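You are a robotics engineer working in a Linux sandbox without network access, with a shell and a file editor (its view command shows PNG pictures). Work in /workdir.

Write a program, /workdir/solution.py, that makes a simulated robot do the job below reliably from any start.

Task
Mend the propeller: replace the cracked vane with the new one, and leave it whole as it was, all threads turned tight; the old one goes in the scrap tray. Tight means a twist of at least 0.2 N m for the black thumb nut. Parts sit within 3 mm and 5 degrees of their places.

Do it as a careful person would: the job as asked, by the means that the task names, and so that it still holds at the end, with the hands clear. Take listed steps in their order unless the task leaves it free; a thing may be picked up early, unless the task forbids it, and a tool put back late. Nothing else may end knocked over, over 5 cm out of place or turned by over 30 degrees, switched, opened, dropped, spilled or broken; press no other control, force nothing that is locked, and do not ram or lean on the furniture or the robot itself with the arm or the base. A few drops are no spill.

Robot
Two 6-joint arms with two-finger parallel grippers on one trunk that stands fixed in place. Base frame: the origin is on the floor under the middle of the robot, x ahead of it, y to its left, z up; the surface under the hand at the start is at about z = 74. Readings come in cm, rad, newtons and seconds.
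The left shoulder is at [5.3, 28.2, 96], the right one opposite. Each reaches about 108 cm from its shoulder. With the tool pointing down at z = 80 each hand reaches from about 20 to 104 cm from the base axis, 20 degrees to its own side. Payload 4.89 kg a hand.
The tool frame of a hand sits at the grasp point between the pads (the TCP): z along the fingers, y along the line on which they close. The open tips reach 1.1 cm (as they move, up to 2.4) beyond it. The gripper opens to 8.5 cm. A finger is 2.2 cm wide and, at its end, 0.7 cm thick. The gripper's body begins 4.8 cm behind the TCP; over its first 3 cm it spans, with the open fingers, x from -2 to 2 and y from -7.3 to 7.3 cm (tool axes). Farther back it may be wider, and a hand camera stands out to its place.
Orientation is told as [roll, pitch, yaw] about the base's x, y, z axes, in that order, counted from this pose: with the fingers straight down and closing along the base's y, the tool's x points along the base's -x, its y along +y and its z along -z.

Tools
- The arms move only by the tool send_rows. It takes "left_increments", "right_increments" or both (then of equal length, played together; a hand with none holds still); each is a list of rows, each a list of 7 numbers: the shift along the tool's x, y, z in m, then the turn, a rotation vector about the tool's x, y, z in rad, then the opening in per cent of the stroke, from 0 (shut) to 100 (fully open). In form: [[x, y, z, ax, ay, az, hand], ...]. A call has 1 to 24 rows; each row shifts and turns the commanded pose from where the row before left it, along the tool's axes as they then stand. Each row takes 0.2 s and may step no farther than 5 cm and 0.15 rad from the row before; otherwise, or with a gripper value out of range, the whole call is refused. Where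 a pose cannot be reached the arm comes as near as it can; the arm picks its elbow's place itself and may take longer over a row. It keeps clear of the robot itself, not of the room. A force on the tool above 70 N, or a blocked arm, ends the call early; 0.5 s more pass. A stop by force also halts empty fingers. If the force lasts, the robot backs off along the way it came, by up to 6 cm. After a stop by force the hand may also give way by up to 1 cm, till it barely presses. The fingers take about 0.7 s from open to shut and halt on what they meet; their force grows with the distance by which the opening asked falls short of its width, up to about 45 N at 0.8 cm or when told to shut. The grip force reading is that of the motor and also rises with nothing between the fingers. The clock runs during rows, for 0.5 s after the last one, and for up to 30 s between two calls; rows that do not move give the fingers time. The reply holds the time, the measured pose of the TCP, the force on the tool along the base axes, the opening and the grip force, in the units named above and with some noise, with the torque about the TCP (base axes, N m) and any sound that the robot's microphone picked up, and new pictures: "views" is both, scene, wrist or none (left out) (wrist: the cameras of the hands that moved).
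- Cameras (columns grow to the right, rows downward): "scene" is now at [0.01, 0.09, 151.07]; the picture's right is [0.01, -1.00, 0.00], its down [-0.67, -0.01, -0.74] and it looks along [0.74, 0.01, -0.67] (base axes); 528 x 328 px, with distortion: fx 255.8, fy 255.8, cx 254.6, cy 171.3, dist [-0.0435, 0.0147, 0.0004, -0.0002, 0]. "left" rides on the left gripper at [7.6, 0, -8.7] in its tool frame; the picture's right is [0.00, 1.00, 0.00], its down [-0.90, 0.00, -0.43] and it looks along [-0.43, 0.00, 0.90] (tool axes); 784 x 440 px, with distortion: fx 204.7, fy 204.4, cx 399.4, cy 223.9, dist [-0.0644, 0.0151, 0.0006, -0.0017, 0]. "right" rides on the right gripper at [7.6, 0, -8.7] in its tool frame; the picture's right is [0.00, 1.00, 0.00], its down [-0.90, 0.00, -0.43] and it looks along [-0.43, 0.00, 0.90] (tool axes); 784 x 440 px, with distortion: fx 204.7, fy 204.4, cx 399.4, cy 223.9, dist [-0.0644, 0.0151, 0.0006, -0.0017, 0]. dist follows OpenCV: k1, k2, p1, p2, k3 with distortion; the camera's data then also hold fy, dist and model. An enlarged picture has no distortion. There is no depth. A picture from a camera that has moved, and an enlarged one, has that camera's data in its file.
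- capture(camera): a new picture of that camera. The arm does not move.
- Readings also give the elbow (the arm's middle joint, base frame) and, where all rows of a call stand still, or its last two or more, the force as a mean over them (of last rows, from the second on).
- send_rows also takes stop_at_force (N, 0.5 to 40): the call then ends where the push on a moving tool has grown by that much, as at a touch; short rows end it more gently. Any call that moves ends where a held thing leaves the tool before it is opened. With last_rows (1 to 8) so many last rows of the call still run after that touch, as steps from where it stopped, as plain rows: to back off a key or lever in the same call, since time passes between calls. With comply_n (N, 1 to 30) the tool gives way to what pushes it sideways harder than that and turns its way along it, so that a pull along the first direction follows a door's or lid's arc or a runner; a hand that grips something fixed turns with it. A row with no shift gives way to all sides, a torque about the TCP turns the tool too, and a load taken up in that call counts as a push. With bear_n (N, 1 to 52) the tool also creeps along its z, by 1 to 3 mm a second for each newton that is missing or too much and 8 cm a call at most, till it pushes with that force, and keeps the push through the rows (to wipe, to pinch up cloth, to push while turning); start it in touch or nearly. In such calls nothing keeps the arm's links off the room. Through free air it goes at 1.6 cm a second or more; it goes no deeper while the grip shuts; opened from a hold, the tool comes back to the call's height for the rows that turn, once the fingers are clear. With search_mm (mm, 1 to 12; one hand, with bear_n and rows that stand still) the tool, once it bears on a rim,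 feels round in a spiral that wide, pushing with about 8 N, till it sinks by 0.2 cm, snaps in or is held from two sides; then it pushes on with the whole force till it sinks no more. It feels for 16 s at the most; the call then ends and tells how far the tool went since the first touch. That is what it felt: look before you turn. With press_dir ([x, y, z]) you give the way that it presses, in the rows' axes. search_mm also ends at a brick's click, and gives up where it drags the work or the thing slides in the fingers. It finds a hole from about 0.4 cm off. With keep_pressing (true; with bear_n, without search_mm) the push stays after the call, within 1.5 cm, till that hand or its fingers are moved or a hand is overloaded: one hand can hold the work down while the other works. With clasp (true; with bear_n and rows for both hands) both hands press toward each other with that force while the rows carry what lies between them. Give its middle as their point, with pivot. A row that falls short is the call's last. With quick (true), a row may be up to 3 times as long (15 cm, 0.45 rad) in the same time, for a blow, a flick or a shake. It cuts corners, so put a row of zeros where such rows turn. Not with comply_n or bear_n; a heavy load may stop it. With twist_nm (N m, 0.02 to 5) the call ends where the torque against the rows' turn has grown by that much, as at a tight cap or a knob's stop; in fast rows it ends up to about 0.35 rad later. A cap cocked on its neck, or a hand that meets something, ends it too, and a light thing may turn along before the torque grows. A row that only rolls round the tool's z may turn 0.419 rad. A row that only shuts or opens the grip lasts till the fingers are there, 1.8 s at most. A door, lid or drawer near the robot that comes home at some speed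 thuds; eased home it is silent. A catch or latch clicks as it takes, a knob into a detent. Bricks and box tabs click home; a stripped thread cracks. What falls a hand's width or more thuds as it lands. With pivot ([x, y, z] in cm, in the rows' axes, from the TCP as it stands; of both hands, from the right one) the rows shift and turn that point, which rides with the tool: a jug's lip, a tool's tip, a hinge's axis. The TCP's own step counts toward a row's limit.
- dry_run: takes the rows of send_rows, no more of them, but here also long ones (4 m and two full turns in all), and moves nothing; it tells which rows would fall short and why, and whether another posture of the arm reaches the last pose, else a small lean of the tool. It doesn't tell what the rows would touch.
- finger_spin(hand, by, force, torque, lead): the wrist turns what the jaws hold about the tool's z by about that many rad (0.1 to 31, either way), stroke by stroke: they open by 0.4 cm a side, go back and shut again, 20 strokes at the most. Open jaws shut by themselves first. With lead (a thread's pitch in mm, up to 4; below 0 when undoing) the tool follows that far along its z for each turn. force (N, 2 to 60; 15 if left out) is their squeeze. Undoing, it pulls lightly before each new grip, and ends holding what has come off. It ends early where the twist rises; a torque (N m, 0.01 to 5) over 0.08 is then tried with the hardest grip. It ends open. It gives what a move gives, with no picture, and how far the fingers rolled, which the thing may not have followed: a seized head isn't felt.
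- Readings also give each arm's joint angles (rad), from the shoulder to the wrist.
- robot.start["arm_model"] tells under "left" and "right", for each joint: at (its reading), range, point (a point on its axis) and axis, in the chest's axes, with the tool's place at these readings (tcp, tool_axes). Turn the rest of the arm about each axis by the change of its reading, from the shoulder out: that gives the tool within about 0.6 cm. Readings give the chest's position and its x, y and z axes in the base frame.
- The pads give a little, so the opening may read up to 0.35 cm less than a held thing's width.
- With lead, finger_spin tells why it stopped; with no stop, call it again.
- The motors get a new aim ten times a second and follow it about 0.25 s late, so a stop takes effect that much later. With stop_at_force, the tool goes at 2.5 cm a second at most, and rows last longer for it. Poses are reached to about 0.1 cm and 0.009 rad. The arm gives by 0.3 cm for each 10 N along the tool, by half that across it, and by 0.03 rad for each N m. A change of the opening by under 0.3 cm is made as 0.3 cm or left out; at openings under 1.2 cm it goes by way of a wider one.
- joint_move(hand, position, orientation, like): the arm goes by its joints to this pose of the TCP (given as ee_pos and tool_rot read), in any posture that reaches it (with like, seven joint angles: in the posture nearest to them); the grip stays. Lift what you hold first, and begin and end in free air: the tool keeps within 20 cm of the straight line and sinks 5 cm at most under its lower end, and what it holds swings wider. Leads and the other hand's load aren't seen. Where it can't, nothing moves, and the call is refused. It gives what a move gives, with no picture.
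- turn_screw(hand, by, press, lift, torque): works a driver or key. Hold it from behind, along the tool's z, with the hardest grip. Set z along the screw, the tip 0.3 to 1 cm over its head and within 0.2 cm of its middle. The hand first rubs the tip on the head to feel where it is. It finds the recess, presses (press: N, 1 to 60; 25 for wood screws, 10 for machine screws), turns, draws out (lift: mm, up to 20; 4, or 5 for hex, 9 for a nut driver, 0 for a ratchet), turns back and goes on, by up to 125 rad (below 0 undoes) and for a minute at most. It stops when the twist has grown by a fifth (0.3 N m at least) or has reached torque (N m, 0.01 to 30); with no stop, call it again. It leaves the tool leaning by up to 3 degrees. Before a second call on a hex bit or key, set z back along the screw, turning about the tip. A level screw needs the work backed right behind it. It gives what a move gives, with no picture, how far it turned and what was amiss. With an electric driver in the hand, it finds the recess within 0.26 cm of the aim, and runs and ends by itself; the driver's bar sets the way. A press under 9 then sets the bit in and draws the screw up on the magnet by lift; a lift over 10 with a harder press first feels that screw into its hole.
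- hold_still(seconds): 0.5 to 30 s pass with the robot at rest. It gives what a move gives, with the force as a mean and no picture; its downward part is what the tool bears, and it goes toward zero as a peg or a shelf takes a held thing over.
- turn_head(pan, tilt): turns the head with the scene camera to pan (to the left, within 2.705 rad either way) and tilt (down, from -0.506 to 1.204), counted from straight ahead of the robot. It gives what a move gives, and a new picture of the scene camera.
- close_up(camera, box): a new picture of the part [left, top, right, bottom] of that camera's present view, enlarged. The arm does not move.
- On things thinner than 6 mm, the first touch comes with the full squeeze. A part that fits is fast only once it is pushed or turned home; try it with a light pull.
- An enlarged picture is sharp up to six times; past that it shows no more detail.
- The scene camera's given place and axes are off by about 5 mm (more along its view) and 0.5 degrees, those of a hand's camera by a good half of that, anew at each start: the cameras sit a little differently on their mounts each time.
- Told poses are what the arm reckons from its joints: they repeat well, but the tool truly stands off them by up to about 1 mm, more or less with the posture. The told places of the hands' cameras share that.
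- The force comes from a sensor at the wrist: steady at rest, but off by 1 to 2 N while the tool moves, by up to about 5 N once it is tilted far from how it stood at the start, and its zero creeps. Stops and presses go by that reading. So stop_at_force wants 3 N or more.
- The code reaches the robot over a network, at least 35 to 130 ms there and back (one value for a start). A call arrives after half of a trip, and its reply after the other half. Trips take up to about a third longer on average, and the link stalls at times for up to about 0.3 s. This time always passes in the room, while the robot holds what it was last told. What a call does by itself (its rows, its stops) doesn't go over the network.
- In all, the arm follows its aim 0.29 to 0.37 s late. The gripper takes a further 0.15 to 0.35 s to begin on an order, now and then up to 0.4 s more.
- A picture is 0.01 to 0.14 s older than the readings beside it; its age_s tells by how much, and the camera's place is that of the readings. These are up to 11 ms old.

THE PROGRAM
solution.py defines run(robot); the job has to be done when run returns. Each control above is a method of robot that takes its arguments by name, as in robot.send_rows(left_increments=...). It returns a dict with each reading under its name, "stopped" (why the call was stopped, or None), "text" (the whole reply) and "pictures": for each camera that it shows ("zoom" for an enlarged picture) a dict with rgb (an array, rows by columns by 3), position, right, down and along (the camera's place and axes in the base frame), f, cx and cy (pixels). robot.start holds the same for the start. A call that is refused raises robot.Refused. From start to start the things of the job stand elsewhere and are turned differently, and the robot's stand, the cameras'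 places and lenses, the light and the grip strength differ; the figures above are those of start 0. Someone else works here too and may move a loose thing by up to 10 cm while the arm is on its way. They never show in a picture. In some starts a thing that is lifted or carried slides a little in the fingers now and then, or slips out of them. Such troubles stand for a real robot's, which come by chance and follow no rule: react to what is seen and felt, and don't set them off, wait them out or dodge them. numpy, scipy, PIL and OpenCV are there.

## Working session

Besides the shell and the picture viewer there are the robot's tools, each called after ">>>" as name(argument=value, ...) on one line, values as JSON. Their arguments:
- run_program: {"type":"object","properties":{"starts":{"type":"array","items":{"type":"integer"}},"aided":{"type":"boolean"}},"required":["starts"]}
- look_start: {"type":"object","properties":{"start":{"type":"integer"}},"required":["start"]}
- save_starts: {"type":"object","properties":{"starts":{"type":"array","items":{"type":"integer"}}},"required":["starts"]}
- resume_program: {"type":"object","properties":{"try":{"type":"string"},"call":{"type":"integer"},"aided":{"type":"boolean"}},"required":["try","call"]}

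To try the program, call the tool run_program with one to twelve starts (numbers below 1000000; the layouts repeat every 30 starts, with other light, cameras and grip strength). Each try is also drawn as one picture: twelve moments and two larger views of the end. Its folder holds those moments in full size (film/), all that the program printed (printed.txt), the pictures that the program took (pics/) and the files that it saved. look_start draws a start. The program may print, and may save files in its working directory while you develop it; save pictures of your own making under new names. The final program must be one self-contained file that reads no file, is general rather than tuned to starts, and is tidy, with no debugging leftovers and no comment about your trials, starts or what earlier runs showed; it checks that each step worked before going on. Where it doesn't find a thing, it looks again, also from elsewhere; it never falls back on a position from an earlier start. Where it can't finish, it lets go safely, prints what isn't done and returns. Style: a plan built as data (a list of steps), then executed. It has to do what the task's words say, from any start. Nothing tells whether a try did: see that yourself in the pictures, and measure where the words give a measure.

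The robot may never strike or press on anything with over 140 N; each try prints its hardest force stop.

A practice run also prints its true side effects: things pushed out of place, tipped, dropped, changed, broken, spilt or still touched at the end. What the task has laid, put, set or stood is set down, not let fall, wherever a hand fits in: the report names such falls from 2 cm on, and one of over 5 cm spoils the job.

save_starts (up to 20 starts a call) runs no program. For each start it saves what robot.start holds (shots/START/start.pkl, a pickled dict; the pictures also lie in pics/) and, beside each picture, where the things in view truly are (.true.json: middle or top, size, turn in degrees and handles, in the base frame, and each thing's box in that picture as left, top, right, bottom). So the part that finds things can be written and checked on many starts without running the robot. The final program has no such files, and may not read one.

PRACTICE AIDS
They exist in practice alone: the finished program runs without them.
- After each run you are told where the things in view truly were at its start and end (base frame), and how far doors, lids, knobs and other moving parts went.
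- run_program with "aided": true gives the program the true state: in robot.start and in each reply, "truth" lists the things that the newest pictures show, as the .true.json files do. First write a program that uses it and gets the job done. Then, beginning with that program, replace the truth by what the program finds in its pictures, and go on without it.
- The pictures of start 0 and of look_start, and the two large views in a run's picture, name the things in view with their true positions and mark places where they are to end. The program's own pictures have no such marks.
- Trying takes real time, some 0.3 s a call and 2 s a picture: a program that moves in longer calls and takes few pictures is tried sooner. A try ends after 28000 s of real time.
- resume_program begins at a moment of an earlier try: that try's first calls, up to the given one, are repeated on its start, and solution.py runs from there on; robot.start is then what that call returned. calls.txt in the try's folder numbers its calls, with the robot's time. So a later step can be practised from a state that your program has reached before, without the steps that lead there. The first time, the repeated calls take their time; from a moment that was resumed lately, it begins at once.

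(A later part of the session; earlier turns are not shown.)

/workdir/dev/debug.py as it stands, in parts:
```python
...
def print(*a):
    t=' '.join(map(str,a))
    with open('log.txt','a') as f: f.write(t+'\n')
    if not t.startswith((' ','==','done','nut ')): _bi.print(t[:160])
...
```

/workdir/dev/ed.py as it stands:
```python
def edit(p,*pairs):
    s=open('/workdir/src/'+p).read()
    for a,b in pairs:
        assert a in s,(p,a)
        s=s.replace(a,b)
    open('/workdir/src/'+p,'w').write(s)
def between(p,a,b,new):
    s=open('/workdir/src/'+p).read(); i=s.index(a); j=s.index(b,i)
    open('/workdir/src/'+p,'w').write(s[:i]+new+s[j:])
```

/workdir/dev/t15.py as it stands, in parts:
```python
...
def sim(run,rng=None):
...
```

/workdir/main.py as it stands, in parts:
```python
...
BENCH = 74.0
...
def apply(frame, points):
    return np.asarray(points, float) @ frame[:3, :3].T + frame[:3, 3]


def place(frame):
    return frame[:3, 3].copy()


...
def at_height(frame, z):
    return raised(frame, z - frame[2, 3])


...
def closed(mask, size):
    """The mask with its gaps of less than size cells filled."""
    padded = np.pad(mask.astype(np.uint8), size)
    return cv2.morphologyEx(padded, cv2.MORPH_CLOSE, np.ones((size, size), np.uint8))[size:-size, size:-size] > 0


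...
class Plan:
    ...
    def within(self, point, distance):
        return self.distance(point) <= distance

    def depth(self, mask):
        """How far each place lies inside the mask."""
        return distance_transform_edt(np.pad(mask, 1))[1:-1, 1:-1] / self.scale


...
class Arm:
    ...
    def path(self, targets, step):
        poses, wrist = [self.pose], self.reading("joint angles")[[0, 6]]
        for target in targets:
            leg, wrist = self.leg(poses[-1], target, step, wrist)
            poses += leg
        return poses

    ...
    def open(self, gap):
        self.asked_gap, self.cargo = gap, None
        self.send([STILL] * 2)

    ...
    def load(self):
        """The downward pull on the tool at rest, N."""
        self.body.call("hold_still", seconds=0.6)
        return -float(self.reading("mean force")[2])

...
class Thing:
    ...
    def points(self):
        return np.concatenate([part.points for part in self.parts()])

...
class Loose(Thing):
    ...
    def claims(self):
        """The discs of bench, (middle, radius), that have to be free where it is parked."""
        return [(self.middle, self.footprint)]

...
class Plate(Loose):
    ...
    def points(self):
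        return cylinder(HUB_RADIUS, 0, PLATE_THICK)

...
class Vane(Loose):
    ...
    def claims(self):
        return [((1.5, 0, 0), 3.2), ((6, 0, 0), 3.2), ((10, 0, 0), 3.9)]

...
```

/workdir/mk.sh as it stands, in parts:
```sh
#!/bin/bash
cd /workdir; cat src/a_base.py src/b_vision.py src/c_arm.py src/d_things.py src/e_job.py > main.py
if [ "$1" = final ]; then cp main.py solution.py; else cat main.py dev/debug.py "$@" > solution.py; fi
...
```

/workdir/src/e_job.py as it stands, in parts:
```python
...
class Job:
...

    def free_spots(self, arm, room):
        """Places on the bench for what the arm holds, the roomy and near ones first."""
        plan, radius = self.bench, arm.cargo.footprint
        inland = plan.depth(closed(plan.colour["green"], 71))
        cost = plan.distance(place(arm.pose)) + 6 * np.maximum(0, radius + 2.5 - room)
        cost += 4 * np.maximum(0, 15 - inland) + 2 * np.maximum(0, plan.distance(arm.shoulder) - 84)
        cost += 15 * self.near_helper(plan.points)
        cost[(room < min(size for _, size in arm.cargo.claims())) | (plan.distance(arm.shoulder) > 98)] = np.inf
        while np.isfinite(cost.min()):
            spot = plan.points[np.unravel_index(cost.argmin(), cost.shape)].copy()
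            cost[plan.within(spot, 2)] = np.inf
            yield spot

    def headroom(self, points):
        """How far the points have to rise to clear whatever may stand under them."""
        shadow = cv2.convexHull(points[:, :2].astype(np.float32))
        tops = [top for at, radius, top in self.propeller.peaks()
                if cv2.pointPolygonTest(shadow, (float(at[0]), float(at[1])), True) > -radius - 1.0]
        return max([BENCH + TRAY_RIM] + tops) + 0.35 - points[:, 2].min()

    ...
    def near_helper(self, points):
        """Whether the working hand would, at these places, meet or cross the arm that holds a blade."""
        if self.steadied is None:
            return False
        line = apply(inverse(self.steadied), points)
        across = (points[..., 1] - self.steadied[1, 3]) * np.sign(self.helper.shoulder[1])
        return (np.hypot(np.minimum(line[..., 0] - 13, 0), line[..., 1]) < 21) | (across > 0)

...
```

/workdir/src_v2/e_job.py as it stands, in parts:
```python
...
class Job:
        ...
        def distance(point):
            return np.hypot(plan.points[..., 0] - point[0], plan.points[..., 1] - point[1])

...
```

View /tmp/m.png

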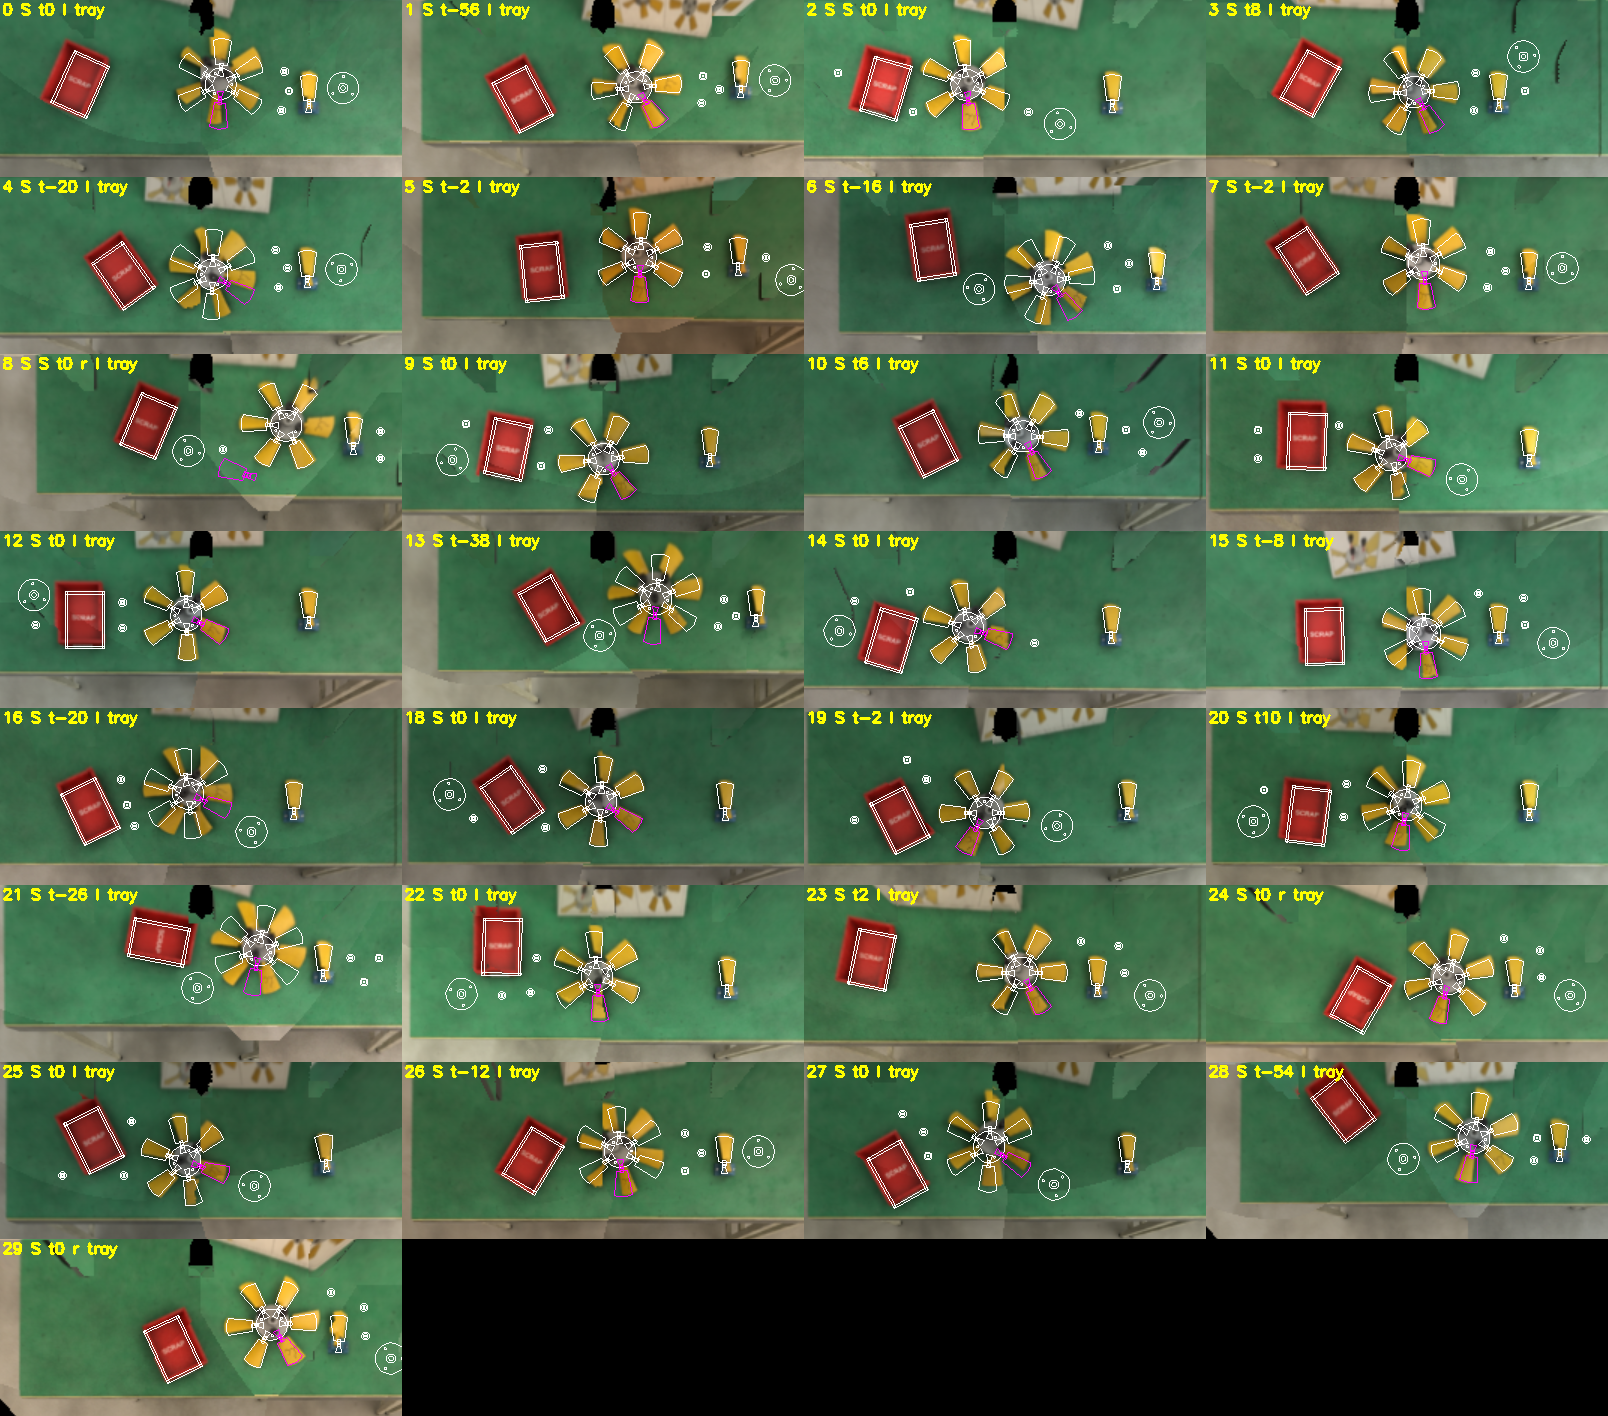

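```bash
cd /workdir && cat > /tmp/e.py <<'EOF'
exec(open('dev/ed.py').read())
between('e_job.py','    def free_spots(self, arm, room):','    def headroom(self, points):','''    def free_spots(self, arm, room):
        """Places for what the arm holds; first those that are roomy, near, far from the edge and have a clear way."""
        plan, radius, start = self.bench, arm.cargo.footprint, place(arm.pose)
        inland, reach = plan.depth(closed(plan.colour["green"], 71)), plan.distance(arm.shoulder)
        way = start + np.linspace(0.3, 1, 12)[:, None, None, None] * (plan.points - start)
        beside = np.minimum(self.tray.distance(way), np.linalg.norm(way - apply(self.holder, [5, 0, 0]), axis=-1) - 6)
        cost = plan.distance(start) + 6 * np.maximum(0, radius + 2.5 - room) + 3 * np.maximum(0, 13 - inland)
        cost += np.maximum(0, reach - 84) + 15 * self.near_helper(plan.points) + 20 * (beside.min(0) < 0.3 * radius)
        cost[(room < min(size for _, size in arm.cargo.claims())) | (reach > 98)] = np.inf
        while np.isfinite(cost.min()):
            spot = plan.points[np.unravel_index(cost.argmin(), cost.shape)].copy()
            cost[plan.within(spot, 2)] = np.inf
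            yield spot

''')
edit('e_job.py',("""arm.cargo.footprint, place(arm.pose)
""","""arm.cargo.footprint, place(at_height(arm.pose, BENCH))
"""))
EOF
python /tmp/e.py; ./mk.sh; python dev/t15.py | cut -c1-100 | grep -v " l tray \| r tray"; python dev/t15.py 8 2;  python dev/t15.py >/dev/null; awk 'length>120{print FILENAME": "FNR": "length}' src/*.py
```

```text
8 r S S t0 r l tray [[90, -60], [80, -7], [74, -45], [78, 4]] 3.4s
2 l S S t0 l tray [[73, 31], [73, -6], [80, -8], [71, -18]] 1.1s
```

View /tmp/m.png

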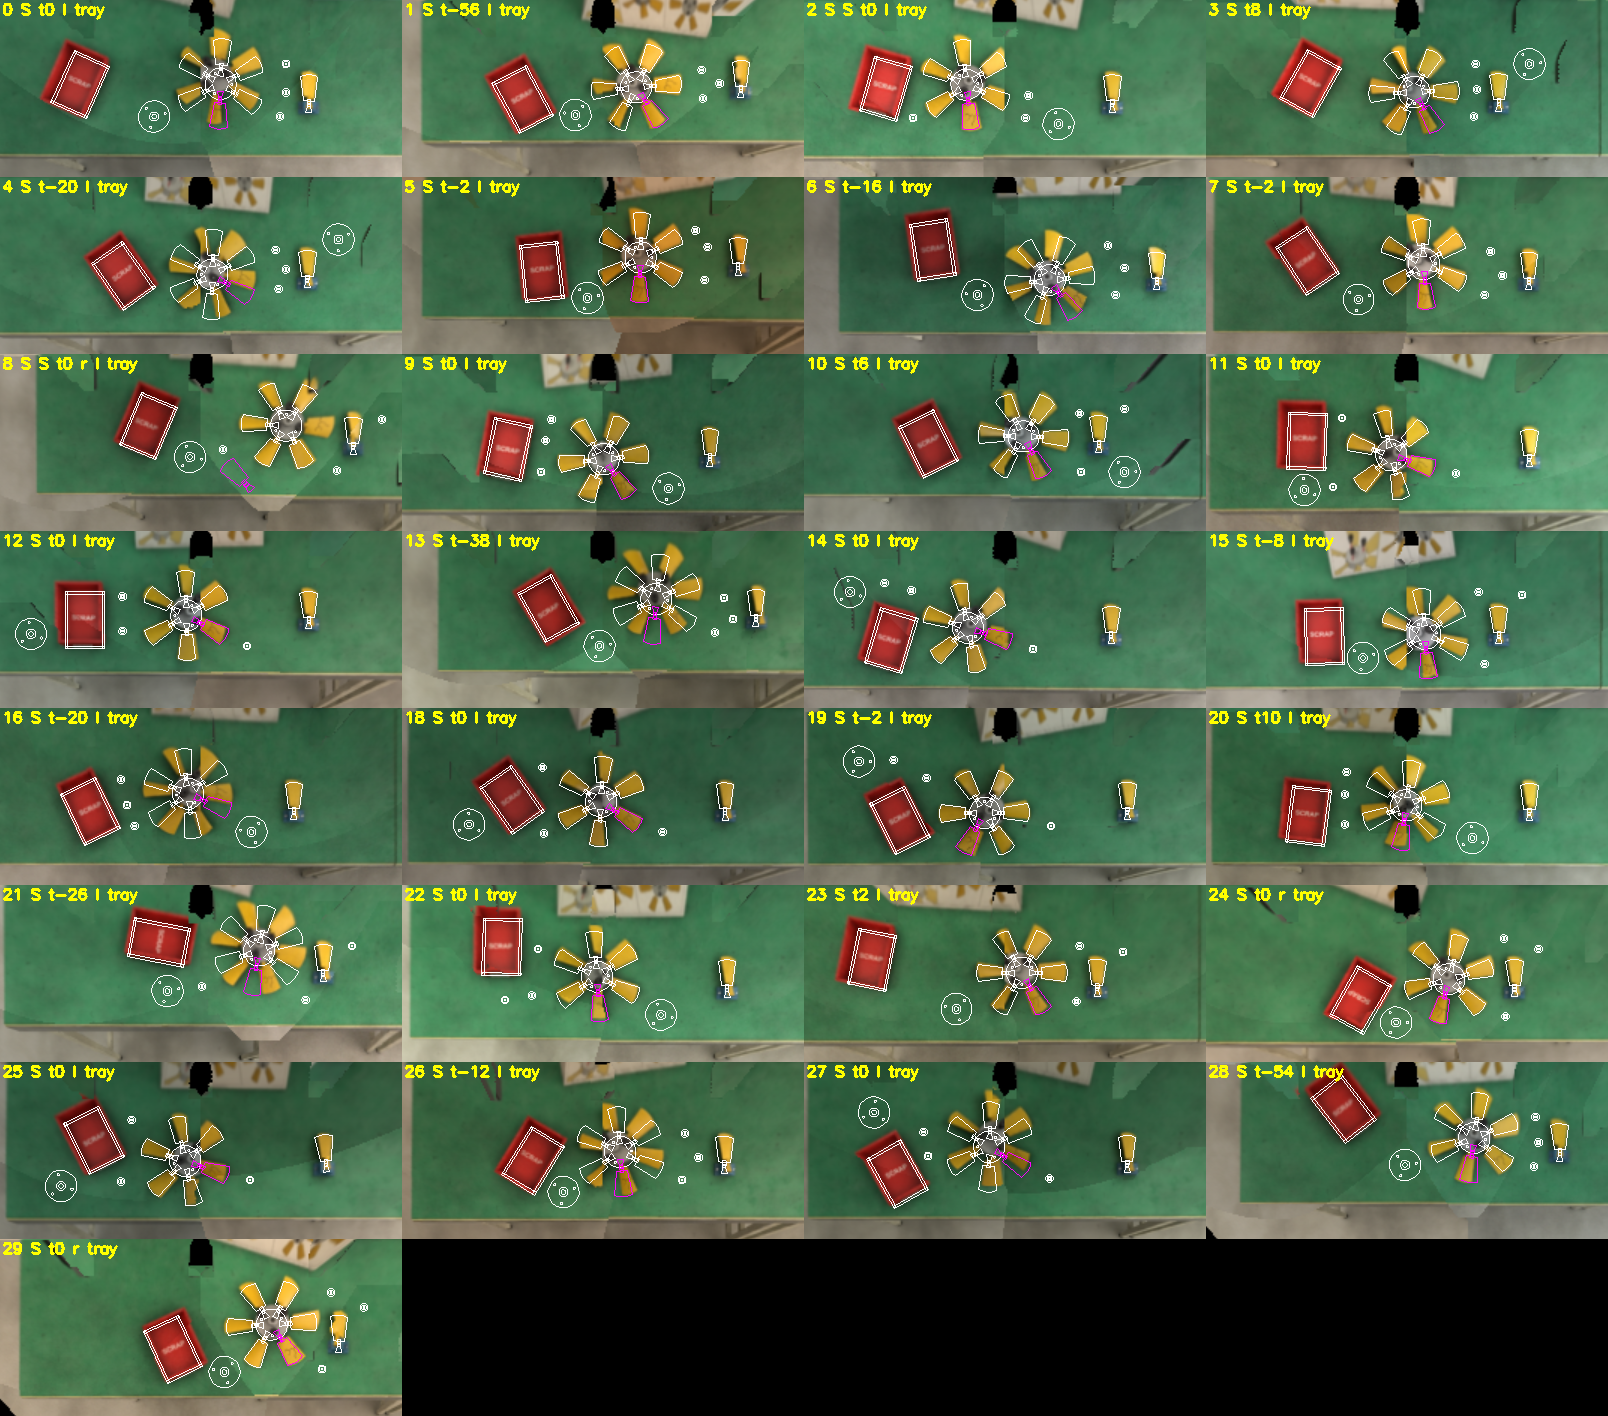

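```bash
cd /workdir && cat > dev/t16.py <<'EOF'
import sys,pickle,glob,re
sys.path.insert(0,'/workdir')
from main import *
out=[]
for f in sorted(glob.glob('/workdir/runs/02[7-9]*/state01.pkl')+glob.glob('/workdir/runs/03*/state01.pkl')):
    b=pickle.load(open(f,'rb'))['job']['bench'][2]
    X,Y=b['points'][...,0],b['points'][...,1]; rgb=b['rgb']+8; warm=np.log(rgb[...,0]/rgb[...,1]); cool=np.log(rgb[...,2]/rgb[...,1])
    fl=(X<56)&(abs(Y)<45)&b['seen']; g=b['colour']['green']; be=(X>66)&(X<72)&(abs(Y)<45)&(abs(Y)>30)&b['seen']
    cols=(abs(Y[0])<45); edge=X[:,0][np.argmax(g[:,cols].mean(1)>0.5)]
    out.append((np.percentile(warm[fl],2),f[14:25],g[fl].mean(),np.percentile(warm[be],90),np.percentile(cool[be],90),g[be].mean(),edge))
out.sort()
for o in out[:5]: print('floor warm2 %.2f %s green %.3f | bench warm90 %.2f cool90 %.2f green %.2f edge %.1f'%o)
out.sort(key=lambda o:o[5])
for o in out[:5]: print('floor warm2 %.2f %s green %.3f | bench warm90 %.2f cool90 %.2f green %.2f edge %.1f'%o)
print(sorted(set(o[-1].round(1).item() for o in out)),len(out))
print(np.sort([o[3] for o in out]).round(2)[-12:],np.sort([o[4] for o in out]).round(2)[-12:])
EOF
python dev/t16.py; python - <<'EOF'
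exec(open('/workdir/dev/t15.py').read().split("if __name__")[0])
j,n=sim('/workdir/runs/029_start38'); v=j.old_vane; print(apply(v.pose,v.points()).min(0),place(v.pose))
EOF
```

```text
floor warm2 -0.06 027_start11 green 0.000 | bench warm90 -0.56 cool90 -0.26 green 1.00 edge 60.5
floor warm2 -0.05 028_start41 green 0.000 | bench warm90 -0.60 cool90 -0.24 green 1.00 edge 60.5
floor warm2 -0.03 028_start43 green 0.000 | bench warm90 -0.56 cool90 -0.26 green 1.00 edge 65.5
floor warm2 -0.03 029_start40 green 0.000 | bench warm90 -0.53 cool90 -0.25 green 1.00 edge 65.5
floor warm2 -0.02 029_start33 green 0.000 | bench warm90 -0.49 cool90 -0.30 green 1.00 edge 61.0
floor warm2 -0.01 028_start50 green 0.000 | bench warm90 1.11 cool90 -0.05 green 0.59 edge 61.0
floor warm2 0.01 028_start44 green 0.000 | bench warm90 1.15 cool90 -0.07 green 0.60 edge 61.0
floor warm2 0.05 027_start14 green 0.000 | bench warm90 1.09 cool90 -0.10 green 0.60 edge 61.0
floor warm2 0.03 030_start74 green 0.000 | bench warm90 1.13 cool90 -0.05 green 0.61 edge 60.5
floor warm2 0.03 028_start57 green 0.000 | bench warm90 1.21 cool90 -0.12 green 0.61 edge 61.0
[60.0, 60.5, 61.0, 65.5, 66.0] 46
[-0.34  0.97  1.09  1.11  1.13  1.15  1.15  1.16  1.16  1.19  1.21  1.22] [-0.24 -0.14 -0.14 -0.12 -0.1  -0.1  -0.1  -0.08 -0.07 -0.05 -0.05 -0.03]
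[ 66.41389004 -19.00098909  73.98628639] [ 67.64844058 -18.55370965  74.6       ]
```

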